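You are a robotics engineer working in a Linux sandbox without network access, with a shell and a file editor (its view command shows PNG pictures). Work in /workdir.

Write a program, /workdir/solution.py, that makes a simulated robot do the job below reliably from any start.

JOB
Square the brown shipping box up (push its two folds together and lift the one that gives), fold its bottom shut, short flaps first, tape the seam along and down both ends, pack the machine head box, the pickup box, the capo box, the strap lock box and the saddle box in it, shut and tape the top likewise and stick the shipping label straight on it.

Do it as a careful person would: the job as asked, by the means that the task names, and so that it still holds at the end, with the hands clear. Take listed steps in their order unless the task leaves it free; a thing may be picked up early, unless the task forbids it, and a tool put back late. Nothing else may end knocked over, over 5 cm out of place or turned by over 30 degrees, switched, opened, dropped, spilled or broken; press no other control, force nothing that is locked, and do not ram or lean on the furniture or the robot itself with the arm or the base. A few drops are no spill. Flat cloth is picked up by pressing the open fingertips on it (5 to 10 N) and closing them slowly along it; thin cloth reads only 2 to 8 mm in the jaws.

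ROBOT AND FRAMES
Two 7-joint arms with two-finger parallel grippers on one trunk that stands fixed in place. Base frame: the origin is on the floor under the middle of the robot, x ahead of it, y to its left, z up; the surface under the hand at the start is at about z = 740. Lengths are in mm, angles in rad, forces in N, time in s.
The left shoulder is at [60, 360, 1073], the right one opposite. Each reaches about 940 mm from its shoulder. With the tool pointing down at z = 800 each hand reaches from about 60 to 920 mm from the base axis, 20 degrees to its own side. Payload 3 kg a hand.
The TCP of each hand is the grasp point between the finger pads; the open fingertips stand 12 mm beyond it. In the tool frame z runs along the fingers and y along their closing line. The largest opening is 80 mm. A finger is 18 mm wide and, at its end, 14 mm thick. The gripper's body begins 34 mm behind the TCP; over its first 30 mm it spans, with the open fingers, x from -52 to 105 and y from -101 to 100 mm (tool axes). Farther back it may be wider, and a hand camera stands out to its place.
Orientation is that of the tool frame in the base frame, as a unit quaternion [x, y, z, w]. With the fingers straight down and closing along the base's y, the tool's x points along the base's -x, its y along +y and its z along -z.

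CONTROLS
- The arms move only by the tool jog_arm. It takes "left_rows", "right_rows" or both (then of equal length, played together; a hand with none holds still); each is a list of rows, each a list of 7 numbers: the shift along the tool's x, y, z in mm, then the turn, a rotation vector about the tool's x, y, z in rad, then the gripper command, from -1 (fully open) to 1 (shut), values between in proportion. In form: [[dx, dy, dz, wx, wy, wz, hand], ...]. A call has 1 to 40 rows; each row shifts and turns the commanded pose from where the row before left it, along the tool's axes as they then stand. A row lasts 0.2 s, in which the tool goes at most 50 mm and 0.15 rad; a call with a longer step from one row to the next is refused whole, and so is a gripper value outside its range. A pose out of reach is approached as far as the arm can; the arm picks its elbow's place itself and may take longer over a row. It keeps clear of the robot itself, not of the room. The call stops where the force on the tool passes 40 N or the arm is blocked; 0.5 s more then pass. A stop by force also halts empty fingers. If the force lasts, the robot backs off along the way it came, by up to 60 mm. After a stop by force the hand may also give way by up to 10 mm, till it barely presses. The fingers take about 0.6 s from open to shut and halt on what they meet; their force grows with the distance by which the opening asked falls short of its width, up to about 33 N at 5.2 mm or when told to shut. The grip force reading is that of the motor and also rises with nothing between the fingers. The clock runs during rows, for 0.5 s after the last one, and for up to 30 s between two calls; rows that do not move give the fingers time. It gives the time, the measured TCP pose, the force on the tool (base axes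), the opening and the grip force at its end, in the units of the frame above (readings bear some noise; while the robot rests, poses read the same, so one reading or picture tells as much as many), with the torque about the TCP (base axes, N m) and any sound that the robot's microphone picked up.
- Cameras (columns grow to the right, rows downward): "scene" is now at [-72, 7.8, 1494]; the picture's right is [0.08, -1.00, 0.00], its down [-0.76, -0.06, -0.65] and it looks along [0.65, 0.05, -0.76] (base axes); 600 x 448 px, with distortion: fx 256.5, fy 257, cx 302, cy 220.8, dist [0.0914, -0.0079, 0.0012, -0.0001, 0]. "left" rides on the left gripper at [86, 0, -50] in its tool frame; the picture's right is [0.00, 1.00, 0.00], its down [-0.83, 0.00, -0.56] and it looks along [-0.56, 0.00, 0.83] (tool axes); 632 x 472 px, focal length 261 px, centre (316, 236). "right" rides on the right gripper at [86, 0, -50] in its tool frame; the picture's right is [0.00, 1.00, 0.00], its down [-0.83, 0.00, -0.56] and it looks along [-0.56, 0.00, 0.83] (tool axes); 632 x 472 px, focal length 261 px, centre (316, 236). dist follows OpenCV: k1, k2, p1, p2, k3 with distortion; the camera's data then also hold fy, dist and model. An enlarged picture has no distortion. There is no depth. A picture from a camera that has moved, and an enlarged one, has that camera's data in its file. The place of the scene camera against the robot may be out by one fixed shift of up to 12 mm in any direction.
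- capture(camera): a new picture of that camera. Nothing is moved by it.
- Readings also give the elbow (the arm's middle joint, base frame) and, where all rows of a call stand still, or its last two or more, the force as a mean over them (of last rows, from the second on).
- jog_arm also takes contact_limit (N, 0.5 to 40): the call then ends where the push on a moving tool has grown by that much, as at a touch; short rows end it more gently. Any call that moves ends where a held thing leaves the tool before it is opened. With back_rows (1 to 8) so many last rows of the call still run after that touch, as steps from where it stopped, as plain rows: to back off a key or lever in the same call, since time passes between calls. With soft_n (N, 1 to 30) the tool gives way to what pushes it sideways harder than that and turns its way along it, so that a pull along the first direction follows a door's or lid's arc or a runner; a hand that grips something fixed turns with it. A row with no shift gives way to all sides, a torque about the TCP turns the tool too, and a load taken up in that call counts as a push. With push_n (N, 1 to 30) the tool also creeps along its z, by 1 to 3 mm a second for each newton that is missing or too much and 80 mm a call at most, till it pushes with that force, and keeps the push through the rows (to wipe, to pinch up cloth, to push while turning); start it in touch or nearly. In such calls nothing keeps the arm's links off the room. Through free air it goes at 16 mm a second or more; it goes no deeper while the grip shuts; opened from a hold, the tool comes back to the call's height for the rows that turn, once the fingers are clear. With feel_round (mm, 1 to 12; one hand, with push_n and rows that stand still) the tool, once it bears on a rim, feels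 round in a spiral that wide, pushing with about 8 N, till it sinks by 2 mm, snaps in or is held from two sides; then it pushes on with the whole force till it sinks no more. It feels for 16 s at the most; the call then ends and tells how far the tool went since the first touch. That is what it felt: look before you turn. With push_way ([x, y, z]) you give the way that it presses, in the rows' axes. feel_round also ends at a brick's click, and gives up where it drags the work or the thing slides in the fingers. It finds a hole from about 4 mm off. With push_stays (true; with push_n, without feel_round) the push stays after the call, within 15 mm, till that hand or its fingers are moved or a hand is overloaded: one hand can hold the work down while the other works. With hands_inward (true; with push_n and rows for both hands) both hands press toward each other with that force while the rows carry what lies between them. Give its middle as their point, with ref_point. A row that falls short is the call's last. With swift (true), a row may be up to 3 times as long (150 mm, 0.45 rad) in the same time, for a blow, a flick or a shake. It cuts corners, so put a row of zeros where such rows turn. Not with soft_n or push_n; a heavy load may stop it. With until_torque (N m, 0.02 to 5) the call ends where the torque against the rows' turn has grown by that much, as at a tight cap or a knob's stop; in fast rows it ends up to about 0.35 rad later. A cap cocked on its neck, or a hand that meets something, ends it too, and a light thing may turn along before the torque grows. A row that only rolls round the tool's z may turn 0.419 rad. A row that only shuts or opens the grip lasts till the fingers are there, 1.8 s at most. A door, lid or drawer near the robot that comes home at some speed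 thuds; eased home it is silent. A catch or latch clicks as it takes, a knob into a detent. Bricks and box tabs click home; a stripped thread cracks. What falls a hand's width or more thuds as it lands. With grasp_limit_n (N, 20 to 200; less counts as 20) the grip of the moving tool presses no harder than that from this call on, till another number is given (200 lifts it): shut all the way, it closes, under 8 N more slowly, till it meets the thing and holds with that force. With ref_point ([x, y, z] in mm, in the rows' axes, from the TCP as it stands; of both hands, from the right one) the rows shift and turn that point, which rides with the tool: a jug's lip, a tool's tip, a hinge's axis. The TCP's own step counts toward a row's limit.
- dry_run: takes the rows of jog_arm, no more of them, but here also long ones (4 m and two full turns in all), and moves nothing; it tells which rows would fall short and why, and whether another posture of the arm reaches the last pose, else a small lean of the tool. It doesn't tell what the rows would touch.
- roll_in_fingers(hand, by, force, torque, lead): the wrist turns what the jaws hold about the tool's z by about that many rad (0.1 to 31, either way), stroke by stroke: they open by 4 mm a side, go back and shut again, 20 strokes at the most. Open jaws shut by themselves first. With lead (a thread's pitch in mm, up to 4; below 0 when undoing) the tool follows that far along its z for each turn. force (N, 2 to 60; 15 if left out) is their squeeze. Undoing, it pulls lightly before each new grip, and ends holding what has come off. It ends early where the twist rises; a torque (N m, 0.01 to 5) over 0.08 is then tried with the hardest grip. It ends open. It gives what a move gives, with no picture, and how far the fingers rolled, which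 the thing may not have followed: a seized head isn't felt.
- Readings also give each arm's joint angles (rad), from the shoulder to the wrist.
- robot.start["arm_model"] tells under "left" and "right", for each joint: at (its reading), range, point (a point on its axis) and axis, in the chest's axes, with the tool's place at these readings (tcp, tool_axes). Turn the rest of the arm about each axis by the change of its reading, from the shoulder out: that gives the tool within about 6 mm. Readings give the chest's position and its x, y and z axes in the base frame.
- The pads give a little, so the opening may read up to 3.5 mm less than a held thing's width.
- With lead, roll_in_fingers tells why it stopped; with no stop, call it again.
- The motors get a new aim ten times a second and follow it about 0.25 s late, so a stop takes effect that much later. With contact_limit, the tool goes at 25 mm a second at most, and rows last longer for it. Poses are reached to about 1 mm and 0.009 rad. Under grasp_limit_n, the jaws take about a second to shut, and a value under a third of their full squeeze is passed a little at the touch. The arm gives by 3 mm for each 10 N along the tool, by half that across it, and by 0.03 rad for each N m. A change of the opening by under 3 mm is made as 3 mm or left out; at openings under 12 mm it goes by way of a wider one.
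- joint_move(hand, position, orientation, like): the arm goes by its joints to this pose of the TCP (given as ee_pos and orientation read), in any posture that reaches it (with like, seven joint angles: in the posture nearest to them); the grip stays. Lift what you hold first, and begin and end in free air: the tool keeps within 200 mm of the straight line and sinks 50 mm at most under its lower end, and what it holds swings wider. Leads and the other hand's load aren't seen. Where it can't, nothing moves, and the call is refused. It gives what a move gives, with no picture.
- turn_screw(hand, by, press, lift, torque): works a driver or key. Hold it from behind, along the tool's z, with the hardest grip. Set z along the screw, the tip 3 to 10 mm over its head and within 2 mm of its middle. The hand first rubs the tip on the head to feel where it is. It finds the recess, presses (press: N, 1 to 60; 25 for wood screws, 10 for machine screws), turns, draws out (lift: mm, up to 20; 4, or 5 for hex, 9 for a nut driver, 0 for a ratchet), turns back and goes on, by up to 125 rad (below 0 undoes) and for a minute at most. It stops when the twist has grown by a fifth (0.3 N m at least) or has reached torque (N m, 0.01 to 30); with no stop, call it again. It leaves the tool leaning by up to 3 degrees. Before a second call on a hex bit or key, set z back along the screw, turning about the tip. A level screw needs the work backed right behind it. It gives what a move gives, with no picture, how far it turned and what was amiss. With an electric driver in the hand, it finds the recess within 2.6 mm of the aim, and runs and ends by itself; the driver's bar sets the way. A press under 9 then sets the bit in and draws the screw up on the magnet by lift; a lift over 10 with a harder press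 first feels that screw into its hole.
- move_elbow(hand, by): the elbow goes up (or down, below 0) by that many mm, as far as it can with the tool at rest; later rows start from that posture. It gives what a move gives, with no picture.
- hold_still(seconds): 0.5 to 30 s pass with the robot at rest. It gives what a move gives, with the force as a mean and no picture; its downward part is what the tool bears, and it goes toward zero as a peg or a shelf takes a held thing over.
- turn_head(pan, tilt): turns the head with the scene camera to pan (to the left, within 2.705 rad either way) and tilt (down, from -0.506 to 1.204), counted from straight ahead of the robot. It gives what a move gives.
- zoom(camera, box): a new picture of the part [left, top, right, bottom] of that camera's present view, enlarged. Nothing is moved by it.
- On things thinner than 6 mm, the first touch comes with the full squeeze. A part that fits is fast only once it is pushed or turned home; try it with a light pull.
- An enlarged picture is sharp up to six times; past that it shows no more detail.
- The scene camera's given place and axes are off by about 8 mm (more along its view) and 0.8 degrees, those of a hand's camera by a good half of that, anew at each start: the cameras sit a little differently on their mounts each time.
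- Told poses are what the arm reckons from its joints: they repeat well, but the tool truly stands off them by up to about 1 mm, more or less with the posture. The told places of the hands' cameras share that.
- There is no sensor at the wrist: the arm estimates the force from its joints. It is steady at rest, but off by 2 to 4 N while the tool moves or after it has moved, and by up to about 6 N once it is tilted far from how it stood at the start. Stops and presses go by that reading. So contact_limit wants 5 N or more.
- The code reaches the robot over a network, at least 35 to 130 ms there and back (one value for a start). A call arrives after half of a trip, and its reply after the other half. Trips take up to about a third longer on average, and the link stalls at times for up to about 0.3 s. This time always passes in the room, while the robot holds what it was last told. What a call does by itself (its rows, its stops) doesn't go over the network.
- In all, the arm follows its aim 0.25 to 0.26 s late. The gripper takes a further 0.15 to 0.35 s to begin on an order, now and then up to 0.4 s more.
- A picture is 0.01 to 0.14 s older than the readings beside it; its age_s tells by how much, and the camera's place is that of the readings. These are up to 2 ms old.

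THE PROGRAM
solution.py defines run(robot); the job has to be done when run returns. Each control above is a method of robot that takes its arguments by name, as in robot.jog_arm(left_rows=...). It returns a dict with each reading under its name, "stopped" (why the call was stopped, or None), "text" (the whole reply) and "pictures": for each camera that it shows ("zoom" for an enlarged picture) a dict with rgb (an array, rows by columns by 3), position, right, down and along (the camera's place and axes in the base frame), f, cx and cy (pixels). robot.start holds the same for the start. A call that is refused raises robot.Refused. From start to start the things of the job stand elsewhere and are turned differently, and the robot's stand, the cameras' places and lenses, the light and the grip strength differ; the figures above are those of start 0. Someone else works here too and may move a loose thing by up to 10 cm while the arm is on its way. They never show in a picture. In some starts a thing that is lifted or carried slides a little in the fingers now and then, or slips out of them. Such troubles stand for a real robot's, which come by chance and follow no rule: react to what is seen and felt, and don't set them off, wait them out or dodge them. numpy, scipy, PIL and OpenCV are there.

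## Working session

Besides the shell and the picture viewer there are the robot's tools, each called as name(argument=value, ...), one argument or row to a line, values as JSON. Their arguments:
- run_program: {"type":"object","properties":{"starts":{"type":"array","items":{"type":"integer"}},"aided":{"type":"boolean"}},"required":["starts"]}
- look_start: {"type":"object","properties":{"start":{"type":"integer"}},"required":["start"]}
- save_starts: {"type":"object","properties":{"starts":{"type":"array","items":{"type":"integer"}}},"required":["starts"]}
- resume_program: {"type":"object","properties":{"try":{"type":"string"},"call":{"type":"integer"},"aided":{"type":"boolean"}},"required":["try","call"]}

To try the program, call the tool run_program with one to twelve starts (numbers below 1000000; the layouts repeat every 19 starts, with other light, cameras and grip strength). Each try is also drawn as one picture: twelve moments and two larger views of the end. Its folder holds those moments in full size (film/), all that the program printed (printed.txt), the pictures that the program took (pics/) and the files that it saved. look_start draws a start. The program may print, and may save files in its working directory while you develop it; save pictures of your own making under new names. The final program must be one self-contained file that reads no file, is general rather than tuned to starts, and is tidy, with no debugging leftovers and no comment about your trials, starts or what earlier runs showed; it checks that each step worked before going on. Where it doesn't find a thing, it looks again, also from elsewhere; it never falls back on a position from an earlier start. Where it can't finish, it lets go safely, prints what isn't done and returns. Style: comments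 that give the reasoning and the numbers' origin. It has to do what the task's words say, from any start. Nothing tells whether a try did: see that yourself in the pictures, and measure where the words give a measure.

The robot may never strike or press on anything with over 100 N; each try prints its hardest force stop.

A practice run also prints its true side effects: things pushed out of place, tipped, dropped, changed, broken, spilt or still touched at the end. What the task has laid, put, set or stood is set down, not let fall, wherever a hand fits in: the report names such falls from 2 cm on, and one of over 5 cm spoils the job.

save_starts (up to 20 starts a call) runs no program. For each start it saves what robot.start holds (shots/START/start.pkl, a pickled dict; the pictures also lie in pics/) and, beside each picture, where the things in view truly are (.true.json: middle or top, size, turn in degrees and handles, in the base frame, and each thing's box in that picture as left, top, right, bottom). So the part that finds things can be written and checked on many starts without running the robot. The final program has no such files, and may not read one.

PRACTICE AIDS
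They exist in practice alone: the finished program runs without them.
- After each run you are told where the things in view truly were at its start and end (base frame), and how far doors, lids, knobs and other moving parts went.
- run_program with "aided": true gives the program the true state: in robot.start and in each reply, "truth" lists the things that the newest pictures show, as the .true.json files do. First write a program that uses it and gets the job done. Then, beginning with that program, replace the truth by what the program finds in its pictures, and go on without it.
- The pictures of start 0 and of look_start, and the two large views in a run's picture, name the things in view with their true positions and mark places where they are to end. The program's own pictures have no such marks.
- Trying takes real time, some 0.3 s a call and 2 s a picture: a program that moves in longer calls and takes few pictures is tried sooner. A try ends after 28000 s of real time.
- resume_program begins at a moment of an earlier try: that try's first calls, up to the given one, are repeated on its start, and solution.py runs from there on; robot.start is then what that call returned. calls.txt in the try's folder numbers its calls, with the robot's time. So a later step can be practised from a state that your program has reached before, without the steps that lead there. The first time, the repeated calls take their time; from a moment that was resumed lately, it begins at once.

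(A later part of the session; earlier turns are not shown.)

```bash
cd /workdir && cat src/g_job.py
```

```text
# ---------------------------------------------------------------- the job

# Both arms reach the carton's ends and the gun's whole run only near this place, and with the seam
# about at the heading that best_heading gives. The clamp that turns it over needs a flatter one.
BEST_PLACE = np.array([515.0, 27.0, TABLE])
FLIP_HEADINGS = (-34, -38, -30, -26, -22)
SQUARING_OFFSETS, SQUARING_JAWS = (0, -25, 25), {"left": 40, "right": 10}
AMPLE = 0.15          # a reserve of the arms that leaves room for the carton to be a few mm off
WORK_RADIUS = 250.0   # how far from the carton's middle the hands come down as low as a small box
OPENED = 15.0         # the angle between the walls at which a finger fits under the upper flap
HOLDS = ((0, 40), (-40, 40), (40, 40), (0, 30), (0, 55))   # where, and at what lean, the carton is held aside
PIN_LEANS = (50, 45, 55, 40)   # of the hand that pins the label


def best_heading(point, rim):
    """The middle of a band some 7 degrees wide in the arms' model.

    Flatter, the right arm meets a limit as the taping begins; steeper, it ends at the left one's shoulder.
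    """
    return (-45 if rim == BOTTOM_RIM else -48.5) + (point - BEST_PLACE) @ [-0.085, 0.125, 0]


def folding(rim, side):
    return folding_short(rim, side) + folding_long(rim, side)


def pickings(box, hands):
    """The ways to take a small box up, the plainest first."""
    return {(hand, side, pitch, yaw): picking(hand, goods_grip(box, side, pitch), yaw)
            for yaw in (0, 20, -20, 33, -33) for pitch in (0, 15, -15, 30, -30, 45, -45)
            for hand in hands for side in (1, -1)}


def goods_after(name):
    """For Room.supposing: without the small boxes whose turn is yet to come."""
    return dict.fromkeys(list(GOODS)[list(GOODS).index(name) + 1:])


def taping_held(rim, grip, hold):
    """The gun's run together with the left hand's two holds."""
    (before, *run), (over, down) = taping(rim, grip), holding(rim)
    return [{**over, **before}, down, *run[:5], over, *holding_aside(rim, *hold), *run[5:]]


# A thing in a hand: the tool's pose in the thing's frame, where the thing lay, and which way round the hand is on it.
Held = namedtuple("Held", "name hand grip home side")


class Job:
    """The steps of the job. Each looks again just before it touches, and checks what it has done."""

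    def __init__(self, robot):
        self.rig = Rig(robot)
        self.sight = Sight(self.rig)
        self.room, self.things = self.rig.room, self.rig.room.things
        self.shear = FLAT
        self.work = {}     # where the carton is yet to be shut, for each height of its rim
        self.spare = 0.0   # what the arms have to spare there
        self.gun_place = None   # where the gun is within reach and out of the way
        self.goods = dict(GOODS)   # the small boxes' sizes as they lie
        self.held = None   # the thing in a hand
        self.dropped = {}  # where those things belong that have slipped out of one

    def where(self, name):
        return self.things[name][0]

    def expect(self, name, pose=None, solids=None):
        """Notes what a step should have made of a thing; the next look starts from that."""
        self.things[name] = (pose or self.where(name), solids or self.things[name][1])

    def carry(self, hand, grip=None, balls=()):
        """Tells the planner what a hand holds: balls in the frame in which the tool's pose is grip."""
        self.rig.planner.arms[hand].load = [(*local(grip, ball[:3]), ball[3]) for ball in balls]

    def hold(self, name, hand, grip, balls, side=1):
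        self.held = Held(name, hand, grip, self.dropped.pop(name, self.things.pop(name)[0]), side)
        self.carry(hand, grip, balls)

    def release(self, pose=None):
        """Notes that the hand no longer holds its thing, and where that lies unless it is packed."""
        self.carry(self.held.hand)
        if pose:
            name = self.held.name
            self.things[name] = (pose, self.goods[name].solids() if name in GOODS else THINGS[name][0])
        self.held = None

    def approach(self, name, plan, keys, jaws):
        """Brings the hands before a thing for the best of the plans plan(*key), and looks at it from there.

        If the thing has been moved meanwhile, this starts over. Returns the key and the phases.
        """
        for _ in range(4):
            before = self.where(name)
            key = self.rig.ready({key: within(before, plan(*key)) for key in keys}, jaws, [name])
            if not self.sight.look(name):
                self.sight.seek(name)
            elif np.all(np.less(apart(before, self.where(name)), (15, 6))):
                phases = within(self.where(name), plan(*key))
                if not self.rig.unfit(phases):
                    return key, phases
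        raise Failed(f"the {name} does not stay in its place")

    # ---- room to work in

    def reserve(self, name, plans, jaws):
        """What the arms would have to spare in the best of some plans on a thing."""
        plans = {k: within(self.where(name), plan) for k, plan in enumerate(plans)}
        return self.rig.select(plans, jaws, [name], ample=AMPLE)[0]

    def reserve_at(self, pose, rim, to_beat=-1):
        """The least that the arms would have to spare in shutting the carton there, and in turning it over."""
        def reserves():
            self.expect(CARTON, solids=standing_carton(rim, upper=AJAR))
            yield self.reserve(TAPE_GUN, [fetching_gun(GUN_GRIP)], {"right": 50})
            if rim == BOTTOM_RIM:
                yield self.reserve(CARTON, [flipping(goal - heading(pose[1][:, 0])) for goal in FLIP_HEADINGS],
                                   {"left": 80, "right": 80})
            self.expect(CARTON, solids=standing_carton(rim))
            yield self.reserve(CARTON, [folding(rim, side) for side in (-1, 1)], {"left": 50, "right": 0})
            self.expect(CARTON, solids=standing_carton(rim, upper=SHUT))
            del self.things[TAPE_GUN]
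            self.carry("right", GUN_GRIP, GUN_BALLS)
            yield self.reserve(CARTON, [taping_held(rim, SAGGED_GRIP, hold) for hold in HOLDS],
                               {"left": 80, "right": HANDLE_WIDTH})

        least = 9
        with self.room.supposing({CARTON: (pose, standing_carton(rim))}):
            for reserve in reserves():
                least = min(least, reserve)
                if least <= to_beat:
                    break
        self.carry("right")
        return least

    def work_place(self, rim):
        """A free place for the carton at which the arms can shut it, and what they have to spare there."""
        ranked = []
        for point in grid(BEST_PLACE, 120, 24):
            for turn in (0, -2.5, 2.5):
                pose = spot(point, best_heading(point, rim) + turn)
                space = self.room.space(pose, (END, SIDE), [CARTON])
                # The corners sweep 25 when it is turned, and a hand wants 80. One corner may jut over the bench's edge.
                if space > 25 and self.room.inside(point) > 120:
                    ranked.append((np.linalg.norm(point - BEST_PLACE) + 12 * abs(turn) + max(0, 80 - space) / 2, pose))
        best = (None, -1)
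        for tried, (_, pose) in enumerate(sorted(ranked, key=lambda r: r[0])[:24]):
            best = max(best, (pose, self.reserve_at(pose, rim, best[1] + 0.05)), key=lambda b: b[1] - 0.06 * (b is not best))
            if best[1] > AMPLE - 0.03 * tried:   # the longer the search, the less will do
                break
        return best

    def squaring_reserve(self):
        return 9 if self.shear > OPENED else self.reserve(CARTON, [squaring(offset) for offset in SQUARING_OFFSETS], SQUARING_JAWS)

    def gun_places(self):
        """Where the gun lies, then free places close by, those farthest from the work first.

        Within 38 mm and 18 degrees it still counts as being in its place.
        """
        home, middle, places = self.where(TAPE_GUN), spot((-141.5, 50.5, 0)), []
        for way in range(0, 360, 45):
            for turn in (0, -18, 18):
                pose = compose(home, compose(middle, compose(spot(38 * rot(Z, way) @ X, turn), inverse(middle))))
                gaps = [self.room.gaps(place(pose, s.pose[0] + s.edges(20)[0]), 0, [BENCH, TAPE_GUN]).min() for s in GUN]
                if min(gaps) > 8 and self.room.inside(place(pose, GUN[2].pose[0])) > 0:
                    places.append((np.linalg.norm(place(pose, GUN[0].pose[0]) - BEST_PLACE) - abs(turn), pose))
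        return [home] + [pose for _, pose in sorted(places, key=lambda p: -p[0])]

    def make_room(self):
        """Chooses where the carton is to be shut, and clears the gun and the small boxes out of the way.

        What lies behind that place can only be reached as long as the carton is flat.
        """
        options = []
        for pose in self.gun_places():
            with self.room.supposing({TAPE_GUN: (pose, GUN), **dict.fromkeys(GOODS)}):
                least = min(self.squaring_reserve(), self.reserve(TAPE_GUN, [fetching_gun(GUN_GRIP)], {"right": 50}))
                if least > 0 or least > -1 and not options:
                    work, reserves = zip(*(self.work_place(rim) for rim in (BOTTOM_RIM, TOP_RIM)))
                    options.append((min(least, *reserves), pose, work))
                    if max(option[0] for option in options) > 0.1 - 0.1 * len(options) or len(options) == 6:
                        break
        self.spare, self.gun_place, work = max(options, key=lambda option: option[0], default=(-1, None, None))
        if self.spare <= -1:
            raise Failed("there is no free place at which the arms can shut the carton")
        self.work = dict(zip((BOTTOM_RIM, TOP_RIM), work))
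        if self.gun_place is not self.where(TAPE_GUN):
            self.drag_gun(self.gun_place)
        self.clear_goods()

    def clear_goods(self):
        for name in GOODS:
            if name in self.things and self.in_the_way(name):
                self.pick(name, ["left"] if self.picking_reserve(name, ["left"]) > 0 else HANDS)
                self.set_down()

    def picking_reserve(self, name, hands=HANDS):
        box = self.goods[name]
        return self.reserve(name, pickings(box, hands).values(), dict.fromkeys(HANDS, goods_jaws(box)))

    def in_the_way(self, name):
        """Whether a small box would hinder the work on the carton, or be harder to take from beside that."""
        gap = min(self.things[name][1][0].gaps(local(self.where(name), work[0] + 10 * Z)) for work in self.work.values())
        packed = dict.fromkeys(list(GOODS)[:list(GOODS).index(name)])
        with self.room.supposing({CARTON: (self.work[TOP_RIM], standing_carton(TOP_RIM)), **packed}):
            later = self.picking_reserve(name)
        if gap < np.hypot(END, SIDE) + 30 or later < AMPLE and later < self.picking_reserve(name) - 0.2:
            return True
        with self.room.supposing(goods_after(name)):
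            enough = min(self.spare - 0.1, AMPLE)
            return self.squaring_reserve() < enough or (gap < WORK_RADIUS and BOTTOM_RIM in self.work
                                                        and self.reserve_at(self.work[BOTTOM_RIM], BOTTOM_RIM) < enough)

    # ---- the carton

    def open_carton(self):
        rig = self.rig
        if self.shear > OPENED:   # by a try that was cut short
            return
        _, (over, near, down, push, away) = self.approach(
            CARTON, squaring, [(offset,) for offset in SQUARING_OFFSETS], SQUARING_JAWS)
        rig.move(chain([over, near]))
        rig.move(down, contact_limit=12)
        rig.move(push)
        rig.move(away)
        self.see_opening()
        if self.shear <= OPENED:
            raise Failed(f"the carton's walls only opened by {self.shear:.0f} degrees")

    def see_opening(self):
        self.shear, = self.sight.find(CARTON, lying_carton, [(30,), (45,), (15,), (FLAT,)])

    def stand_bottom_up(self):
        rig = self.rig
        keys = [(nearer, pitch, yaw, side) for nearer in (0, 70) for pitch in (20, 30)
                for yaw, side in ((0, 1), (0, -1), (20, 1), (-20, -1))]
        (nearer, *_), (before, grasp, turned, stood, away) = self.approach(
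            CARTON, lambda *key: standing_up(self.shear, *key), keys, {"right": 60})
        rig.move(chain([before, grasp]), step=25)
        if not rig.take({"right": BOARD}):
            raise Failed("the flap is not in the fingers")
        rig.move(turned, step=20, turn=0.08)
        rig.move(stood, step=5)
        rig.grip({"right": 30})
        rig.move(away)
        self.expect(CARTON, compose(self.where(CARTON), spot((HALF_LONG + HALF_SHORT * cos(self.shear), -nearer, 0))))
        self.see_shear(BOTTOM_RIM, self.shear)

    def see_shear(self, rim, guess):
        self.expect(CARTON, solids=standing_carton(rim, guess))
        self.shear, = self.sight.find(CARTON, lambda shear: standing_carton(rim, shear), [(guess,), (guess - 15,), (guess + 15,)])

    def set_square(self, rim, beyond):
        rig, work = self.rig, self.work[rim]
        _, (over, down, racked, stood, away) = self.approach(
            CARTON, lambda *sides: overbending(rim, self.shear, beyond, compose(inverse(self.where(CARTON)), work), sides),
            [(1, 1), (1, -1), (-1, 1), (-1, -1)], {"left": 50, "right": 50})
        rig.move(chain([over, down]), step=25)
        if not rig.take({"left": BOARD, "right": BOARD}):
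            raise Failed("the short flaps are not in the fingers")
        rig.move(racked, step=20, turn=0.1)
        rig.move(stood)
        rig.grip({"left": 40, "right": 40})
        rig.move(away)
        self.expect(CARTON, work)
        self.see_shear(rim, 90)
        if abs(self.shear - 90) > 5:
            raise Failed(f"the carton's walls rest at {self.shear:.0f} degrees")

    def fold_flaps(self, rim):
        """Folds the upper end's flaps, the short ones first."""
        rig = self.rig
        (side,), (over, down, bend, *_) = self.approach(
            CARTON, lambda side: folding(rim, side), [(-1,), (1,)], {"left": 50, "right": 0})
        rig.move(chain([over, down]), step=25)
        if not rig.take({"left": BOARD}):
            raise Failed("the short flap is not in the fingers")
        rig.move(bend, step=8, turn=0.06)
        self.unrack(rim)
        push, hook, across, inward, roll, lift, *rest = within(self.where(CARTON), folding(rim, side))[3:]
        rig.move(push, step=8)
        rig.grip({"left": 80})
        rig.move(hook, step=10)
        rig.move(across, step=25, jaws={"right": 40})
        rig.move(inward, step=15)
        if not rig.take({"right": BOARD}):
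            raise Failed("the long flap is not in the fingers")
        rig.move(roll, step=10, turn=0.06)
        rig.move(lift, step=25)
        self.expect(CARTON, solids=standing_carton(rim, upper=(85, 85, 0, 0)))
        rig.ready({0: rest}, {}, [CARTON], stay=["right"])
        _, down, hook, leave, flat, away = rest
< truncated lines 295-358 >
...ight": 50})
        rig.move(lift)
        self.expect(TAPE_GUN, goal)
        self.sight.find(TAPE_GUN)

    def take_gun(self):
        rig = self.rig
        strayed = apart(self.where(TAPE_GUN), self.gun_place)[0] > 15
        if strayed and self.reserve(TAPE_GUN, [fetching_gun(GUN_GRIP)], {"right": 50}) < 0.1:
            self.drag_gun(self.gun_place)
        _, (over, near, down, lift) = self.approach(TAPE_GUN, lambda: fetching_gun(GUN_GRIP), [()], {"right": 50})
        rig.move(chain([over, near]))
        rig.move(down, contact_limit=12)
        if not rig.take({"right": HANDLE_WIDTH}):
            raise Failed("the tape gun is not in the fingers")
        self.hold(TAPE_GUN, "right", SAGGED_GRIP, GUN_BALLS)
        rig.move(lift, step=20)

    def put_gun_back(self):
        rig = self.rig
        _, near, down, away = phases = within(self.held.home, fetching_gun(GUN_GRIP))
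        rig.ready({0: phases}, {}, self.things)   # the gun fits between them, as it came from there
        rig.move(near, step=25)
        rig.move(down, step=GENTLY)
        rig.grip({"right": 50})
        self.release(self.held.home)
        rig.move(away, step=25)

    def tape_seam(self, rim):
        rig = self.rig
        self.take_gun()
        for _ in range(3):
            hold, (over, down, *_) = self.approach(
                CARTON, lambda *hold: taping_held(rim, self.held.grip, hold), HOLDS, {"left": 80})
            carton, grip = self.where(CARTON), self.sight.held(TAPE_GUN, "right", GUN, self.held.grip)
            self.held = self.held._replace(grip=grip)
            if not rig.unfit(within(carton, taping_held(rim, grip, hold))):
                break
        else:
            raise Failed("the tape gun does not stay put in the fingers")

        def go(phase, step):
            """Tells whether tape came off the roll, as it does when it sticks."""
            rig.heard = ""
            rig.move(within(carton, taping(rim, grip))[phase], step=step, turn=0.08)
            return "rip" in rig.heard

        def dab_till(sound, way, most=8):
            """Weak jaws are prised open by a steady push on the roller; they do bear a short one."""
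            stop = rig.aim["right"]
            for deeper in range(3, most + 1, 5):
                if sound not in rig.heard:
                    rig.move({"right": [shifted(stop, by * carton[1] @ way) for by in (-10, -10, deeper, deeper)]}, step=14)
            return sound in rig.heard

        def along_wall(phases, way):
            """What was heard at each stop, with a "+" where the tape took and a "|" where it snapped."""
            marks = ""
            for phase in phases:
                go(phase, 5)
                dab_till("rip", way)
                marks += re.sub(r"\++", "+", "".join("+|"[sound == "snap"] for sound in re.findall("rip|snap", rig.heard)))
            return marks

        rig.move(chain([over, down]), step=12, last=GENTLY)
        self.expect(CARTON, solids=standing_carton(rim, upper=SHUT))
        seated, near = rig.opening("right"), along_wall((1, 2, 3), -X)
        go(4, 5)
        carton = shifted(carton, (4 + TOP_GIVE - rig.press("right", -Z, 10, 20)) * Z)   # the top as it is felt
        top = [go(5, 6) and "snap" not in rig.heard]
        rig.move({"left": over["left"]}, step=25)
        plans = {key: within(carton, taping_held(rim, grip, key))[8:] for key in (hold, *HOLDS)}
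        rig.set_elbow("right", plans[hold])
        over, down, *_ = plans[rig.ready(plans, {}, [CARTON], stay=["right"])]
        rig.move(down, step=15, last=GENTLY)
        top.append(go(6, 10) and "snap" not in rig.heard)
        far = along_wall((7, 8, 9), X)
        grip = (grip[0], rot(Z, PRISING * max(0, rig.opening("right") - seated)) @ grip[1])
        go(10, 4)
        dab_till("snap", X, 13)   # the blade has to bear on the wall
        go(11, 8)
        rig.move(over)
        self.put_gun_back()
        # Only the piece that runs over the top counts on the walls, and it has to reach two of the stops.
        if not all(top) or not near.endswith("++") or not far.startswith("++"):
            raise Failed("the tape has not stuck all the way")
        if self.see_long_flaps(rim, SHUT) < 80:
            raise Failed("the tape does not hold the flaps down")

    # ---- the goods

    def pick(self, name, hands=HANDS):
        """Takes a small box up. Tells whether the hand holds it upright and in line, as it does if it can."""
        rig, box = self.rig, self.goods[name]
        plans = pickings(box, hands)
        (hand, side, pitch, yaw), (over, near, down, lift) = self.approach(
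            name, lambda *key: plans[key], plans, dict.fromkeys(HANDS, goods_jaws(box)))
        rig.move(chain([over, near]))
        rig.move(down, contact_limit=8)
        in_line = rig.take({hand: box.width}, 20)
        if not -5 < rig.opening(hand) - box.width < 24:   # so much more it reads when askew
            raise Failed(f"the {name} is not in the fingers")
        balls = [(along * (box.length / 2 - 25), 0, box.height / 2, 32) for along in (-1, 0, 1)]
        self.hold(name, hand, goods_grip(box, side, pitch), balls, side)
        rig.move(lift, step=25)
        return in_line and pitch == yaw == 0

    def free_place(self):
        """A place for the held box off the work, where the hand can take it upright; failing that, its old one."""
        name, hand, grip, home, side = self.held
        box, ranked = self.goods[name], []
        handy = np.array([520, 380 if hand == "left" else -330, TABLE])
        for point in grid(handy, 320):
            if self.room.inside(point) > box.length / 2 + 25 and all(
                    np.linalg.norm(point - work[0]) > WORK_RADIUS + box.length / 2 for work in self.work.values()):
                for yaw in range(0, 360, 45):
                    # The open fingers need room at its long sides.
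                    space = self.room.space(spot(point, yaw), (box.length / 2, box.width / 2 + 15))
                    ranked += [(np.linalg.norm(point - handy) / 8 - min(50, space), spot(point, yaw))] * int(space > 16)
        places = [pose for _, pose in sorted(ranked, key=lambda r: r[0])]
        plan, arm = picking(hand, grip) + picking(hand, goods_grip(box, side))[:3], self.rig.planner.arms[hand]
        for _ in range(12):
            with self.room.supposing({"work": (self.work[TOP_RIM], standing_carton(TOP_RIM))}):
                _, key, _ = self.rig.select({k: within(pose, plan) for k, pose in enumerate(places[:200])},
                                            {hand: goods_jaws(box)})
            if key is None:
                break
            pose, load, arm.load = places.pop(key), arm.load, []
            with self.room.supposing({name: (pose, box.solids()), **goods_after(name)}):
                reserve, arm.load = self.squaring_reserve(), load
            if reserve > min(self.spare, 0) - 0.2:
                return pose
        return home

    def set_down(self):
        rig, (name, hand, grip, *_), pose = self.rig, self.held, self.free_place()
        _, near, down, lift = phases = within(pose, picking(hand, grip))
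        rig.ready({0: phases}, {})
        rig.move(near, step=25)
        rig.move(down, step=4, contact_limit=6, may_stop=True)
        rig.grip({hand: self.goods[name].width + 24})
        self.release(pose)
        rig.move(lift, step=25)

    def see_lie(self, name):
        """A small box that has slipped out of the fingers may lie on its side; it is then packed like that."""
        form = (lambda angle: GOODS[name].tipped(angle).solids(), [(0,), (90,)])
        self.sight.find(name, *form)
        point = self.where(name)[0]
        self.sight.face("left" if point[1] > 0 else "right", point, 0)   # the head alone can't tell width from height
        angle, = self.sight.find(name, *form)
        self.goods[name] = GOODS[name].tipped(90 if angle > 45 else 0)
        self.expect(name, solids=self.goods[name].solids())

    def pack(self, name):
        """The two large boxes go to the carton's ends, on its short flaps; the others are piled up between them."""
        rig, box, number = self.rig, self.goods[name], list(GOODS).index(name)
        end = (-1, 1, 0, 0, 0)[number]
        floor = 2 * BOARD if end else BOARD + sum(below.height for below in list(self.goods.values())[2:number])
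        if not self.pick(name):   # only an upright hand fits into the carton
            self.set_down()
            if not self.pick(name):
                raise Failed(f"the {name} cannot be taken squarely")
        hand = self.held.hand
        leans = [end * lean for lean in (11, 6, 16)] if end else (0, 8, -8)
        keys = [(side, lean) for lean in leans for side in (1, -1)]
        _, (over, near, down, *shove, away) = self.approach(
            CARTON, lambda *key: stowing(box, hand, end, floor, *key), keys, {})
        rig.move(chain([over, near]), step=15)
        rig.move(down, step=4, contact_limit=5, may_stop=True)
        if not rig.holds(hand, box.width):
            raise Failed(f"the {name} has left the fingers")
        rig.grip({hand: box.width + 10})
        self.release()
        if end:
            rig.move(shove[0], step=15)
            rig.grip({hand: 0})
            rig.move(shove[1], step=6)
            rig.grip({hand: 80})
            rig.move(shove[2], step=6)
            rig.grip({hand: 50})
        rig.move(away, step=25)

    # ---- the label

    def peel_label(self):
        rig = self.rig
        # The hand has to lay it the same way round as it took it, or the glue would face up.
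        side = max((1, -1), key=lambda side: min(
            self.reserve(SHIPPING_LABEL, [peeling(side)], {"right": 40}),
            self.reserve(CARTON, [laying(side, lean) for lean in PIN_LEANS], {"left": 50, "right": 0})))
        _, (over, near, *pinch, peel) = self.approach(SHIPPING_LABEL, peeling, [(side,)], {"right": PEELING_JAWS[0]})
        feeder = self.where(SHIPPING_LABEL)
        self.expect(SHIPPING_LABEL, solids=LOOSE_LABEL)
        rig.move(chain([over, near]), step=20)
        for phase, jaws in zip(pinch, PEELING_JAWS):
            rig.move(phase, step=3, jaws={"right": jaws})
        rig.grip({"right": 0})
        self.hold(SHIPPING_LABEL, "right", ORIGIN, [(0, 0, 60, 55), (0, 0, 95, 50)], side)
        self.things[FEEDER] = (feeder, LABEL[1:])
        rig.move(peel, step=5)
        if rig.opening("right") < 0.15:   # between the pads it reads 0.2 or more, but it may also hang by its glue
            with self.room.supposing({FEEDER: None, SHIPPING_LABEL: (feeder, LOOSE_LABEL)}):
                still_there = self.sight.look(SHIPPING_LABEL)
            if still_there:
                self.release()
                del self.things[FEEDER]
                self.things[SHIPPING_LABEL] = (still_there.pose(), LOOSE_LABEL)
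                raise Failed("the label has stayed on its feeder")

    def lay_label(self):
        rig = self.rig
        if not self.held:
            self.peel_label()
        keys = [(self.held.side, lean) for lean in PIN_LEANS]
        _, (over, near, laid, pin, leave, away) = self.approach(CARTON, laying, keys, {"left": 50})
        rig.move(chain([over, near]), step=15)
        rig.move(laid, step=4, turn=0.05)
        rig.move(pin, step=15, last=GENTLY)
        rig.grip({"right": 20})
        self.release()
        rig.move(leave, step=6)
        rig.move(away, step=20)

    def press_label(self):
        rig = self.rig
        _, (_, *dabs, away) = self.approach(CARTON, dabbing, [(1,), (-1,)], {"right": 40})
        for above, down in zip(dabs[::2], dabs[1::2]):
            rig.move(above)
            rig.move(down, step=GENTLY)
            rig.press("right", -Z, 8, 14)
            rig.move(above)
        rig.move(away)
        self.things[SHIPPING_LABEL] = (compose(self.where(CARTON), spot(LABEL_PLACE + 0.5 * Z)), LABEL[:1])
        rig.park()
        if not self.sight.look(SHIPPING_LABEL):
            raise Failed("the label is not to be seen on the carton")
        askew = apart(self.where(SHIPPING_LABEL), self.where(CARTON))[1]
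        if askew > 5:
            print(f"The label sits askew by {askew:.0f} degrees.")

    # ---- the whole

    def steps(self):
        """The job as (what is done, method, arguments)."""
        return [("find the things", self.sight.survey),
                ("make room", self.make_room),
                ("open the flat carton", self.open_carton),
                ("stand it bottom up", self.stand_bottom_up),
                ("set it square", self.set_square, BOTTOM_RIM, 134),
                ("fold its bottom shut", self.fold_flaps, BOTTOM_RIM),
                ("tape its bottom", self.tape_seam, BOTTOM_RIM),
                ("turn it over", self.turn_over),
                ("set it back in its place", self.set_square, TOP_RIM, 90),
                *((f"pack the {name}", self.pack, name) for name in GOODS),
                ("fold its top shut", self.fold_flaps, TOP_RIM),
                ("tape its top", self.tape_seam, TOP_RIM),
                ("lay the label on it", self.lay_label),
                ("press the label down", self.press_label)]

    def review(self, failed):
        """Someone else works here too: if things have been moved, or a step has failed, the way is cleared again."""
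        for name in GOODS.keys() & self.dropped.keys():
            self.see_lie(name)
            del self.dropped[name]
        if self.work and failed and self.shear <= OPENED:
            self.see_opening()
        if self.work and (self.sight.look_round() or failed):
            (self.clear_goods if self.shear > OPENED else self.make_room)()

    def let_go(self):
        """Gets the hands off the work after a step has gone wrong, and puts down what they hold."""
        rig = self.rig
        rig.reply = rig.robot.hold_still(seconds=1)   # emptied jaws take a moment to shut
        if self.held and self.held.name != SHIPPING_LABEL and rig.opening(self.held.hand) < 10:
            self.dropped[self.held.name] = self.held.home
            self.release(self.held.home)   # it is sought when it is next wanted
        for hand in ("right", "left"):
            rig.back_off(hand, holding=bool(self.held) and hand == self.held.hand)
        if self.held and self.held.name != SHIPPING_LABEL:
            (self.put_gun_back if self.held.name == TAPE_GUN else self.set_down)()
        rig.park()

    def do(self, what, step, *arguments):
        """Tries a step up to four times; tells whether it is done."""
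        troubles = (Failed, self.rig.robot.Refused)
        for tried in range(4):
            try:
                if tried:
                    self.let_go()
                self.review(failed=tried > 0)
                step(*arguments)
                return True
            except troubles as trouble:
                print(f"Could not {what}: {trouble}.")
        with suppress(*troubles):
            self.let_go()
        return False
```

```bash
cd /workdir && sed -n 293,360p src/g_job.py
```

```text
        rig.ready({0: rest}, {}, [CARTON], stay=["right"])
        _, down, hook, leave, flat, away = rest
        rig.move(down, step=20)
        rig.move(hook, step=8)
        rig.grip({"right": 12})
        rig.move(leave, step=15)
        rig.move(flat, step=10, last=GENTLY)
        rig.move(away, step=20)
        if self.see_long_flaps(rim, AJAR) < 20:
            raise Failed("a long flap has not stayed bent")

    def unrack(self, rim):
        """Draws the end that the left hand holds sideways till the walls are square; the other end stays by its friction.

        The flap twists between the leaning pads as it is bent. Racked by 3 degrees, the walls jam the other flap.
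        """
        seen = self.sight.look(CARTON, lambda shear: standing_carton(rim, shear, (FIRST_BEND, 0, 0, 0)), [(90,)])
        if seen:
            rack = seen.values[6] - 90
            half_way = -HALF_LONG * sin(rack) * seen.pose()[1][:, 1]
            self.rig.move({"left": [shifted(self.rig.aim["left"], 2 * half_way)]}, step=GENTLY)
            self.expect(CARTON, compose(shifted(seen.pose(), half_way), spot((0, 0, 0), rack)))
        self.expect(CARTON, solids=standing_carton(rim))

    def see_long_flaps(self, rim, expected):
        """The lesser angle of the upper long flaps."""
        self.expect(CARTON, solids=standing_carton(rim, upper=expected))
        guesses = [expected[2:], *((angle, angle) for angle in (60, 25, 0))]
        return min(self.sight.find(CARTON, lambda *angles: standing_carton(rim, upper=(*expected[:2], *angles)), guesses))

    def turn_over(self):
        rig = self.rig
        now = heading(self.where(CARTON)[1][:, 0])
        (yaw,), (over, near, align, *_) = self.approach(
            CARTON, flipping, [(goal - now,) for goal in FLIP_HEADINGS], {"left": 80, "right": 80})
        rig.move(chain([over, near]), step=20)
        rig.move(align, step=4)
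        # As it swings into line it also slides along its seam; clamped off its middle, it would drag on the bench.
        self.expect(CARTON, compose(self.where(CARTON), spot((0, 0, 0), yaw)))
        seen = self.sight.look(CARTON)
        level, clamp, turned, down, away = phases = within(self.where(CARTON), flipping(0))[3:]
        if not seen or rig.unfit(phases):
            raise Failed("the carton has not swung into line between the hands")
        rig.move(level, step=10)
        rig.move(clamp, step=4)
        rig.move(turned, step=20, turn=0.1)
        rig.move(down, step=5)
        rig.move(away, step=10)
        self.expect(CARTON, solids=standing_carton(TOP_RIM))
        self.shear = 90.0
        self.sight.find(CARTON)
        del self.work[BOTTOM_RIM]

    # ---- the tape

    def drag_gun(self, goal):
        rig = self.rig
        keys = [(along, pitch, side) for along in (-190, -235, -275) for pitch in (0, -20, 20) for side in (1, -1)]
        _, (over, near, down, drag, lift) = self.approach(
            TAPE_GUN, lambda *key: dragging_gun(compose(inverse(self.where(TAPE_GUN)), goal), *key), keys, {"right": 50})
        rig.move(chain([over, near]))
        rig.move(down, contact_limit=12)
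        if not rig.take({"right": HANDLE_WIDTH}):
            raise Failed("the tape gun is not in the fingers")
        rig.move(drag, step=6, turn=0.04)
        rig.grip({"right": 50})
        rig.move(lift)
        self.expect(TAPE_GUN, goal)
```

```bash
cd /workdir && cat src/e_sight.py
```

```text
# ---------------------------------------------------------------- seeing
# A thing is found roughly by its colours; then its model's outline is drawn onto the edges in the pictures.

# Each colour as log(red / blue), log(green / the two) and log brightness, less those of the bench's mat.
# That takes out each camera's cast and exposure. Brightness counts little, because of shadows.
COLOURS = {"mat": [(0, 0, -0.2)], "brown": [(0.87, 0.03, -0.3)], "orange": [(1.48, 0.15, -0.1)],
           "yellow": [(1.48, 0.36, 0), (1.04, 0.22, -0.6)], "red": [(1.4, -0.44, -0.3), (1.1, -0.4, -1.0)],
           "green": [(0.16, 0.34, -0.7)], "blue": [(-0.48, 0, -0.7)], "purple": [(0.09, -0.36, -0.3), (0, -0.27, -1.0)],
           "white": [(0.38, 0, 0.45)], "grey": [(0.4, -0.02, -0.4)], "black": [(0.17, -0.03, -1.1), (0.24, -0.02, -0.5)]}
COLOUR_WEIGHTS = np.float32([16, 32, 4])

# How far a thing may be off in x, y, z (mm) and about them (degrees): on the bench, and between the pads.
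ON_BENCH, IN_HAND = (15, 15, 0, 0, 0, 6), (6, 0, 6, 0, 6, 0)
CAMERA_ERRORS = {"scene": (11, 11, 14, 0.8, 0.8, 0.8), **{hand: (4, 4, 6, 0.5, 0.5, 0.5) for hand in HANDS}}
# By how much, in mm, a camera's picture may still be off once its error is known.
CAMERA_PLAY = {"scene": 2.5, **dict.fromkeys(HANDS, 0.8)}
# The share of a thing's outline that has to be found, and that at which the search for it ends.
SEEN, SURE = 0.5, 0.8
STRAY = 120.0   # how far someone else may have moved a thing, with a margin


def camera_pose(picture):
    axes = np.column_stack([picture["right"], picture["down"], picture["along"]])
    return np.array(picture["position"], float), Rotation.from_matrix(axes).as_matrix()


def nudged(pose, by):
    return compose(pose, (by[:3], Rotation.from_rotvec(by[3:6], degrees=True).as_matrix()))


def tints(rgb):
    red, green, blue = np.moveaxis(np.log(rgb + 8.0), -1, 0)
    return np.stack([red - blue, green - (red + blue) / 2, (red + green + blue) / 3], axis=-1)


class Unknown:
    """Values that a fit varies, with what is expected of them; a spread of 0 holds one fixed."""

    def __init__(self, values, spreads):
        self.expected, self.spreads = np.array(values, float), np.array(spreads, float)
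        self.values = self.expected.copy()


class Model(Unknown):
    """A thing in a fit: how far it is off a pose, and the angles that its shape is made from."""

    def __init__(self, name, pose, shape, angles=(), free=ON_BENCH):
        super().__init__([0] * 6 + [*angles], [*free] + [15] * len(angles))
        self.name, self.start, self.shape = name, pose, shape
        self.shown = self.matched = 0.0   # how much of its outline should show, and how much was found there

    def pose(self):
        return nudged(self.start, self.values)

    def solids(self):
        return self.shape(*self.values[6:])

    def share(self):
        return self.matched / (self.shown + 20)


class View:
    """A picture without distortion, with its colours told apart and the arms' balls at that moment."""

    def __init__(self, camera, picture, error, mat, balls):
        self.camera, self.told, self.error, self.balls = camera, camera_pose(picture), error, balls
        self.f, self.centre = picture["f"], np.array([picture["cx"], picture["cy"]]) - 0.5
        self.rgb = cv2.GaussianBlur(picture["rgb"].astype(np.float32), (0, 0), 0.8)
        self.size = np.array(self.rgb.shape[1::-1])
        found = (tints(self.rgb) - mat).astype(np.float32)
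        like = [sum(np.exp(-np.sqrt((found - tint) ** 2 @ COLOUR_WEIGHTS ** 2)) for tint in np.float32(shades))
                for shades in COLOURS.values()]
        self.maps = dict(zip(COLOURS, np.uint8(like / np.sum(like, axis=0) * 255 + 0.5)))

    def pose(self):
        return nudged(self.told, self.error.values)

    def pixels(self, points):
        points = local(self.pose(), points)
        return self.centre + self.f * points[..., :2] / np.maximum(points[..., 2:], 1e-3)

    def map(self, colour):
        """How surely each pixel has one of the colours named."""
        return sum(self.maps[word].astype(np.float32) for word in colour.split()) / 255

    @staticmethod
    def read(image, pixels):
        return cv2.remap(image, pixels.astype(np.float32), None, cv2.INTER_LINEAR)

    def shows(self, points):
        """Whether points are in the picture and not behind an arm."""
        eye, axes = self.pose()
        depth = np.linalg.norm(points - eye, axis=1, keepdims=True)
        pixels, centres, radii = self.pixels(points), self.balls[:, :3] - eye, self.balls[:, 3]
        along = (points - eye) / depth @ centres.T
        nearest = np.clip(along, 0, depth - 10)
        return (np.all((pixels > 6) & (pixels < self.size - 7), axis=1) & ((points - eye) @ axes[:, 2] > 20)
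                & np.all(nearest * (nearest - 2 * along) + (centres ** 2).sum(axis=1) > radii ** 2, axis=1))

    def outline(self, solids, others, spacing):
        """Points at which the solids should show against another colour.

        For each: its part, its place in that, its pixel, the outward normal, the mm of a pixel, the edge's direction.
        """
        parts = [(k, *solid.edges(spacing)) for k, solid in enumerate(solids) if not solid.vague]
        part = np.concatenate([[k] * len(own) for k, own, _ in parts]).astype(int)
        own = np.vstack([own / solids[k].half for k, own, _ in parts])
        points = np.vstack([place(solids[k].pose, own) for k, own, _ in parts])
        along = np.vstack([along @ solids[k].pose[1].T for k, _, along in parts])
        eye, axes = self.pose()
        depth = np.linalg.norm(points - eye, axis=1)
        rays = (points - eye) / depth[:, None]
        across = np.cross(rays, along)
        sine = np.linalg.norm(across, axis=1)
        across /= sine[:, None] + 1e-9
        pixels, scale = self.pixels(points), (points - eye) @ axes[:, 2] / self.f
        # Just inside the edge the part itself has to be met first, and for a few pixels outside nothing like it.
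        everything = solids + others
        words = [set((solid.colour or "").split()) for solid in everything]
        alike = np.array([[bool(a & b) for b in words] + [False] for a in words[:len(solids)]])
        sides, usable = np.zeros(len(part)), self.shows(points) & (sine > 0.35)
        for side in (-1, 1):
            good = usable.copy()
            for offset in (-0.3, 0.3, 1 + 3 * scale):
                ways = rays + side * (offset / depth)[:, None] * across
                reach = np.array([solid.hits(eye, ways) for solid in everything] + [np.full(len(part), 9e3)])
                first = reach.argmin(axis=0)
                good &= (first == part if np.all(offset < 0)
                         else ~alike[part, first] & (reach.min(axis=0) > depth - 3 - 2 * offset))
            sides[good] = side
        run = self.pixels(points + along) - pixels
        normals = run[:, ::-1] * [1, -1] / (np.linalg.norm(run, axis=1, keepdims=True) + 1e-9)
        normals *= np.sign(((self.pixels(points + sides[:, None] * across) - pixels) * normals).sum(1))[:, None]
        return [values[sides != 0] for values in (part, own, pixels, normals, scale, along @ axes)]

    def steps_along(self, colour, pixels, normals, reach):
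        """Where, within reach pixels along the normals, the colour ends: the offsets, and whether it clearly does."""
        offsets = np.arange(-math.ceil(reach.max()) - 5, math.ceil(reach.max()) + 6)
        lines = pixels[:, None] + offsets[:, None] * normals[:, None]
        sums = np.cumsum(self.read(self.map(colour), lines), axis=1)
        drop = (2 * sums[:, 4:-4] - sums[:, :-8] - sums[:, 8:]) / 4
        offsets = offsets[4:-4] + 0.5
        drop *= np.all((lines > 0) & (lines < self.size - 1), axis=2)[:, 8:] * (np.abs(offsets) <= reach[:, None] + 1)
        best = (drop * (1 - 0.3 * np.abs(offsets) / (reach[:, None] + 1))).argmax(axis=1)
        found = offsets[best]
        # The edge itself lies where the colours of its two sides are mixed half and half.
        for _ in range(2):
            line = self.read(self.rgb, pixels[:, None] + (found[:, None] + steps(-3, 3, 0.5))[..., None] * normals[:, None])
            rise = np.diff(line, axis=1)
            rise = np.maximum((rise * (line[:, -1] - line[:, 0])[:, None]).sum(axis=2), 1e-3) ** 2
            found = found + rise @ steps(-2.75, 2.75, 0.5) / rise.sum(axis=1)
        return found, drop[np.arange(len(best)), best] > 0.4


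def fit(views, models, things, reaches, cameras=()):
    """Draws the models onto the edges in the views, seeking them within less and less mm.

    The cameras' errors given are varied too.
    """
    unknowns = [(u, i) for u in (*models, *cameras) for i in np.flatnonzero(u.spreads)]
    for reach in reaches:
        placed = {name: moved(solids, pose) for name, (pose, solids) in things.items()}
        placed.update({model.name: moved(model.solids(), model.pose()) for model in models})
        rows, first = [], 0
        for m, model in enumerate(models):
            solids = placed[model.name]
            others = [s for name, parts in placed.items() if name != model.name for s in parts if s.colour]
            spacing = np.clip(np.ptp(corners(ORIGIN, solids), axis=0).max() / 25, 6, 30)
            for v, view in enumerate(views):
                part, own, pixels, normals, scale, along = view.outline(solids, others, spacing)
                for colour in {solids[k].colour for k in part}:
                    k = np.array([solids[k].colour == colour for k in part])
                    off, clear = view.steps_along(colour, pixels[k], normals[k], np.clip(reach / scale[k], 3, 60))
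                    # Each edge found puts its point on a plane through the camera.
                    planes = np.cross(np.insert(pixels[k] + off[:, None] * normals[k] - view.centre, 2, view.f, axis=1), along[k])
                    planes /= np.linalg.norm(planes, axis=1, keepdims=True)
                    rows.append(np.column_stack([[[m, v, spacing]] * k.sum(), first + part[k], clear, scale[k], own[k], planes]))
            first += len(solids)
        rows = np.vstack(rows + [np.zeros((0, 12))])
        m, v, _, part, clear = rows[:, :5].T.astype(int)

        def misses():
            parts = [compose(model.pose(), (s.pose[0], s.pose[1] * s.half)) for model in models for s in model.solids()]
            (p, R), (eye, axes) = ([np.array(x)[k] for x in zip(*poses)]
                                   for poses, k in ((parts, part), ([view.pose() for view in views], v)))
            return np.einsum("na,nab,nb->n", p + np.einsum("nab,nb->na", R, rows[:, 6:9]) - eye, axes, rows[:, 9:])

        miss, slopes = misses(), []
        for u, i in unknowns:   # in units of the spreads
            u.values[i] += 0.01 * u.spreads[i]
            slopes.append((misses() - miss) / 0.01)
            u.values[i] -= 0.01 * u.spreads[i]
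        slopes, change = np.array(slopes).T, np.zeros(len(unknowns))
        off = np.array([(u.values[i] - u.expected[i]) / u.spreads[i] for u, i in unknowns])
        # An edge is good to half a pixel and half a mm, and errs alike over some 40 mm.
        error = np.hypot(0.5, 0.5 * rows[:, 5])
        for tolerance in (reach, reach / 2, *[reach / 4] * 5):
            weights = clear * rows[:, 2] / 40 / error ** 2 / (1 + (miss + slopes @ change) ** 2 / (tolerance ** 2 + error ** 2)) ** 2
            change = -np.linalg.solve(slopes.T * weights @ slopes + np.eye(len(off)), slopes.T @ (weights * miss) + off)
        for (u, i), by in zip(unknowns, change):
            u.values[i] += by * u.spreads[i]
    good = rows[:, 2] * clear * (np.abs(miss + slopes @ change) < 3 * error)
    for k, model in enumerate(models):
        model.shown, model.matched = rows[m == k, 2].sum(), good[m == k].sum()


def likely_poses(views, solids, points, yaws, others=()):
    """The upright poses at those points in which the solids best fill their colours, three that lie apart.

    What the other solids cover in the pictures does not count, and a second colour only close to the first.
    """
    scores = np.zeros((len(yaws), len(points)))
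    for view in views:
        free = np.ones(view.rgb.shape[:2], np.float32)
        for solid in others:
            hull = np.clip(view.pixels(solid.corners), -3000, 3000).astype(np.int32)
            cv2.fillConvexPoly(free, cv2.convexHull(hull), 0)
        near = np.ones([1 + 2 * int(15 * view.f / np.linalg.norm(points.mean(axis=0) - view.told[0]))] * 2)
        for solid in solids:
            first = view.map(solid.colour.split()[0])
            image = np.minimum(view.map(solid.colour), cv2.dilate(cv2.blur(first, (3, 3)), near))
            image = cv2.GaussianBlur(free * (0.3 * first + 0.7 * image), (0, 0), 1.5)
            # Points over its broadest face, the upper one if it lies flat.
            own = grid(np.zeros(3), *((0.95, 0.22) if solid.half.max() > 200 else (0.85, 0.43 if len(solids) < 6 else 0.85)))
            own = own / np.maximum(np.linalg.norm(own, axis=1, keepdims=True) * solid.round / 0.85, 1) + Z
            own = place(solid.pose, np.roll(own, (2 if solid.round else np.argmin(solid.half)) + 1, axis=1) * solid.half)
            for other in solids:   # not those that lie under a part of another colour
                own = own[(other.gaps(own + 0.7 * Z) > 0.7) | (other.colour == solid.colour)]
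            for k, yaw in enumerate(yaws):
                scores[k] += view.read(image, view.pixels(points[:, None] + own @ rot(Z, yaw).T)).mean(axis=1)
    poses = []
    for _ in range(3):
        k, i = np.unravel_index(scores.argmax(), scores.shape)
        poses.append(spot(points[i], yaws[k]))
        scores[np.ix_(np.abs(wrap(yaws - yaws[k])) < 25, np.linalg.norm(points - points[i], axis=1) < 30)] = -1
    return poses


def viewing(hand, mount, point, yaw, distance, tilt):
    """The hand's camera looking at a point from a distance, tilted from straight down towards a heading."""
    camera = rot(Z, yaw) @ rot(Y, 34 - tilt) @ frame(-Z, -X) @ mount[1]   # it looks 34 degrees off the fingers
    return [{hand: [compose((point - distance * camera[:, 2], camera), inverse(mount))]}]


class Sight:
    """Finds the things and keeps the room's record of them true. The head is never turned."""

    def __init__(self, rig):
        self.rig, self.things = rig, rig.room.things
        self.lenses = rig.robot.start["pictures"]
        self.mounts = {hand: compose(inverse(rig.pose(hand)), camera_pose(self.lenses[hand])) for hand in HANDS}
        self.errors = {camera: Unknown([0] * 6, spreads) for camera, spreads in CAMERA_ERRORS.items()}
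        self.mats = {}

    def picture(self, camera, points):
        """A camera's picture, enlarged to hold the points; None if they are not in its view."""
        lens = self.lenses[camera]
        pose = camera_pose(lens) if camera == "scene" else compose(self.rig.pose(camera), self.mounts[camera])
        points = local(nudged(pose, self.errors[camera].values), points)
        rays = points[points[:, 2] > 10, :2] / points[points[:, 2] > 10, 2:]
        if camera == "scene":
            rays = rays * (1 + lens["dist"][0] * (rays ** 2).sum(axis=1, keepdims=True))
        size = np.array(lens["rgb"].shape[1::-1], float)
        pixels = rays * lens["f"] + [lens["cx"], lens["cy"]]
        if np.all((pixels > 0) & (pixels < size), axis=1).sum() < 0.2 * len(points):
            return None
        low, high = np.clip(pixels, 0, size).min(axis=0), np.clip(pixels, 0, size).max(axis=0)
        half = size / 2 * np.clip(((high - low) / size).max() * 1.15 + 0.04, 1 / 6, 1)
        middle = np.clip((low + high) / 2, half, size - half)
        box = [int(v) for v in (*(middle - half), *(middle + half))]
        return self.rig.robot.zoom(camera=camera, box=box)["pictures"]["zoom"]

    def views(self, points, cameras=None):
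        """The views of those cameras that have the points before them."""
        found = []
        for camera in cameras or self.mats:
            picture = self.picture(camera, points)
            if picture is None:
                continue
            if camera not in self.mats:   # a camera's first picture is a wide one, with the mat as its bluest part
                tint = tints(cv2.blur(picture["rgb"].astype(np.float32), (5, 5))).reshape(-1, 3)
                bluest = np.median(tint[tint[:, 0] <= np.percentile(tint[:, 0], 15)], axis=0)
                self.mats[camera] = np.median(tint[np.abs(tint - bluest)[:, :2].max(axis=1) < 0.07], axis=0)
            balls = []
            for hand, q in self.rig.joints().items():
                centres, radii, link = self.rig.planner.arms[hand].balls(q[None], loaded=False)
                balls.append(np.column_stack([centres[0], radii])[(link == 8) | (hand != camera)])
            found.append(View(camera, picture, self.errors[camera], self.mats[camera], np.vstack(balls)))
        return found

    def round_about(self, name, cameras=None):
        """Views of a thing's noted place and of all that it may have been moved to."""
        return self.views(np.vstack([corners(*self.things[name]) + 90 * way for way in (X, -X, Y, -Y)]), cameras)

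    def over_bench(self, cameras=None):
        return self.views(self.on_mat(), cameras)

    def on_mat(self):
        points = grid(np.zeros(3), MAT_HALF[1], 10)
        return place(self.things[BENCH][0], points[np.abs(points[:, 0]) < MAT_HALF[0]])

    def sweep(self, views, name, points):
        """A thing's likely poses with its middle over one of the points."""
        (_, R), solids = self.things[name]
        hull = corners(ORIGIN, solids)
        centred = spot(-np.array([*hull.mean(axis=0)[:2], hull[:, 2].min()]))
        others = [solid for other, (pose, parts) in self.things.items() if other != name
                  for solid in moved(parts, pose) if solid.colour not in (None, "mat")]
        yaws = heading(R[:, 0]) + steps(-THINGS[name][1], THINGS[name][1], 7.5)
        own = [solid for solid in moved(solids, centred) if solid.colour]
        return [compose(pose, centred) for pose in likely_poses(views, own, points, yaws, others)]

    def fit(self, views, model, reaches):
        """Fits one model, with each view given its camera's play."""
        for view in views:
            view.error = Unknown(view.error.values, [CAMERA_PLAY[view.camera]] * 3 + [0] * 3)
        fit(views, [model], self.things, reaches, [view.error for view in views])
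        for view in views:
            view.error = self.errors[view.camera]

    def look(self, name, shape=None, guesses=((),), cameras=None):
        """Looks at a thing, and round about if it is not at its noted place. Notes and gives its fit, or gives None.

        With a shape, the angles that this is made from are measured too, starting from each of the guesses.
        """
        pose, solids = self.things[name]
        views, hull, models = self.round_about(name, cameras), corners(pose, solids), []
        reach = np.clip(np.ptp(hull, axis=0).max() / 12, 16, 32)

        def attempt(pose, angles):
            if not any(model.share() > SURE for model in models):
                models.append(Model(name, pose, shape or (lambda: solids), angles))
                self.fit(views, models[-1], (reach, reach / 2, 5, 3))

        for angles in guesses:
            attempt(pose, angles)
        best = max(models, key=Model.share)
        if best.share() < SURE:
            for other in self.sweep(views, name, grid(np.array([*hull.mean(axis=0)[:2], hull[:, 2].min()]), STRAY, 8)):
                attempt(other, guesses[0])
            # A thing only counts as moved on a clear sight of it: an arm may just hide its noted place.
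            best = max([best] + [model for model in models if model.share() > best.share() + 0.1
                                 and model.share() > 0.6 and model.matched > 150], key=Model.share)
        if best.share() > SEEN:
            best.views, self.things[name] = views, (best.pose(), best.solids())
            return best
        return None

    def scan(self, name, cameras, *form):
        """Looks at the places on the whole bench that are most like a thing; gives its fit or None."""
        noted, found = self.things[name], []
        for pose in self.sweep(self.over_bench(cameras), name, self.on_mat()):
            if not any(model.share() > SURE or apart(pose, model.pose())[0] < 60 for model in found):
                self.things[name] = (pose, noted[1])
                found += filter(None, [self.look(name, *form, cameras=cameras)])
        best = max(found, key=Model.share, default=None)
        self.things[name] = (best.pose(), best.solids()) if best else noted
        return best

    def face(self, hand, point, yaw):
        """Brings a hand's camera high over a point, looking a little towards a heading."""
        self.rig.ready({(turn, tilt): viewing(hand, self.mounts[hand], point, yaw + turn, 350, tilt)
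                        for tilt in (25, 35, 15) for turn in (0, 20, -20, 40, -40)}, {})

    def seek(self, name, *form):
        """Searches for a thing with the head, the arms out of its way, and then with each hand from above."""
        self.rig.park()
        found = self.scan(name, ["scene"], *form)
        for hand, y in zip(HANDS, (250, -150)):
            if not found:
                self.face(hand, np.array([620, y, TABLE + 60]), 0)
                found = self.scan(name, [hand], *form)
        if not found:
            raise Failed(f"the {name} is not to be seen")
        return found

    def find(self, name, *form):
        """Looks at a thing, from elsewhere if need be; gives the angles of its shape."""
        return (self.look(name, *form) or self.seek(name, *form)).values[6:]

    def look_round(self):
        """Brings the record of the loose things up to date, as far as the head sees them; tells whether one has been moved."""
        before = {name: pose for name, (pose, _) in self.things.items() if name in THINGS and name != CARTON}
        for name in before:
            self.look(name, cameras=["scene"])
        return any(apart(pose, self.things[name][0])[0] > 20 for name, pose in before.items())

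    def held(self, name, hand, solids, grip):
        """The hand's pose in the frame of the thing it holds, which may have slid or turned between the pads."""
        tool, own = self.rig.pose(hand), moved(solids, inverse(grip))
        model = Model(name, tool, lambda: own, free=IN_HAND)
        self.fit(self.views(corners(tool, own)), model, (16, 8, 5, 3))
        return compose(grip, compose(inverse(model.pose()), tool)) if model.share() > SEEN else grip

    def survey(self):
        """Finds the bench and all things on it, and works out how each camera truly sits.

        The cameras' told places would be 25 mm off at the bench. Seen by each hand from two sides,
        the flat carton ties all of them to the arms, to about 1 mm.
        """
        rig = self.rig
        rig.park()
        self.things.clear()
        self.things[BENCH] = (spot((700, 40, TABLE)), MAT)
        views = self.over_bench(["scene"])
        pose = likely_poses(views, MAT[:1], grid(self.things[BENCH][0][0], 240), steps(-24, 24, 3))[0]
        models = [Model(BENCH, pose, lambda: MAT, free=(50, 50, 0, 0, 0, 6))]
        fit(views, models, self.things, (120, 60, 30, 12, 6), [self.errors["scene"]])
        if models[0].share() < SEEN:
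            raise Failed("the bench is not to be seen")
        self.things[BENCH] = (models[0].pose(), MAT)
        rig.room.bound(models[0].pose(), MAT_HALF)
        for name, (solids, _) in THINGS.items():
            self.things[name] = (spot(-TABLE * Z, -90), solids)   # out of the way until it is found
            models.append(self.seek(name))
            views += models[-1].views
        folds = place(self.things[CARTON][0], [[30, 0, 0], [370, 0, 0]])
        for hand, point, side in zip(HANDS, folds, (-1, 1)):
            for yaw in (90 * side, -90 * side):
                self.face(hand, point, yaw)
                views += self.over_bench([hand])
        rig.park()
        fit(views, models[1:2], self.things, (35, 20, 10), self.errors.values())
        for model in models:
            fit(views[:1], [model], self.things, (25, 12))
        fit(views, models, self.things, (8, 4, 3), self.errors.values())
        self.things.update({model.name: (model.pose(), model.solids()) for model in models})
        rig.room.bound(models[0].pose(), MAT_HALF)
        for model in models[1:]:
            if model.share() < SEEN:
                self.find(model.name)
```

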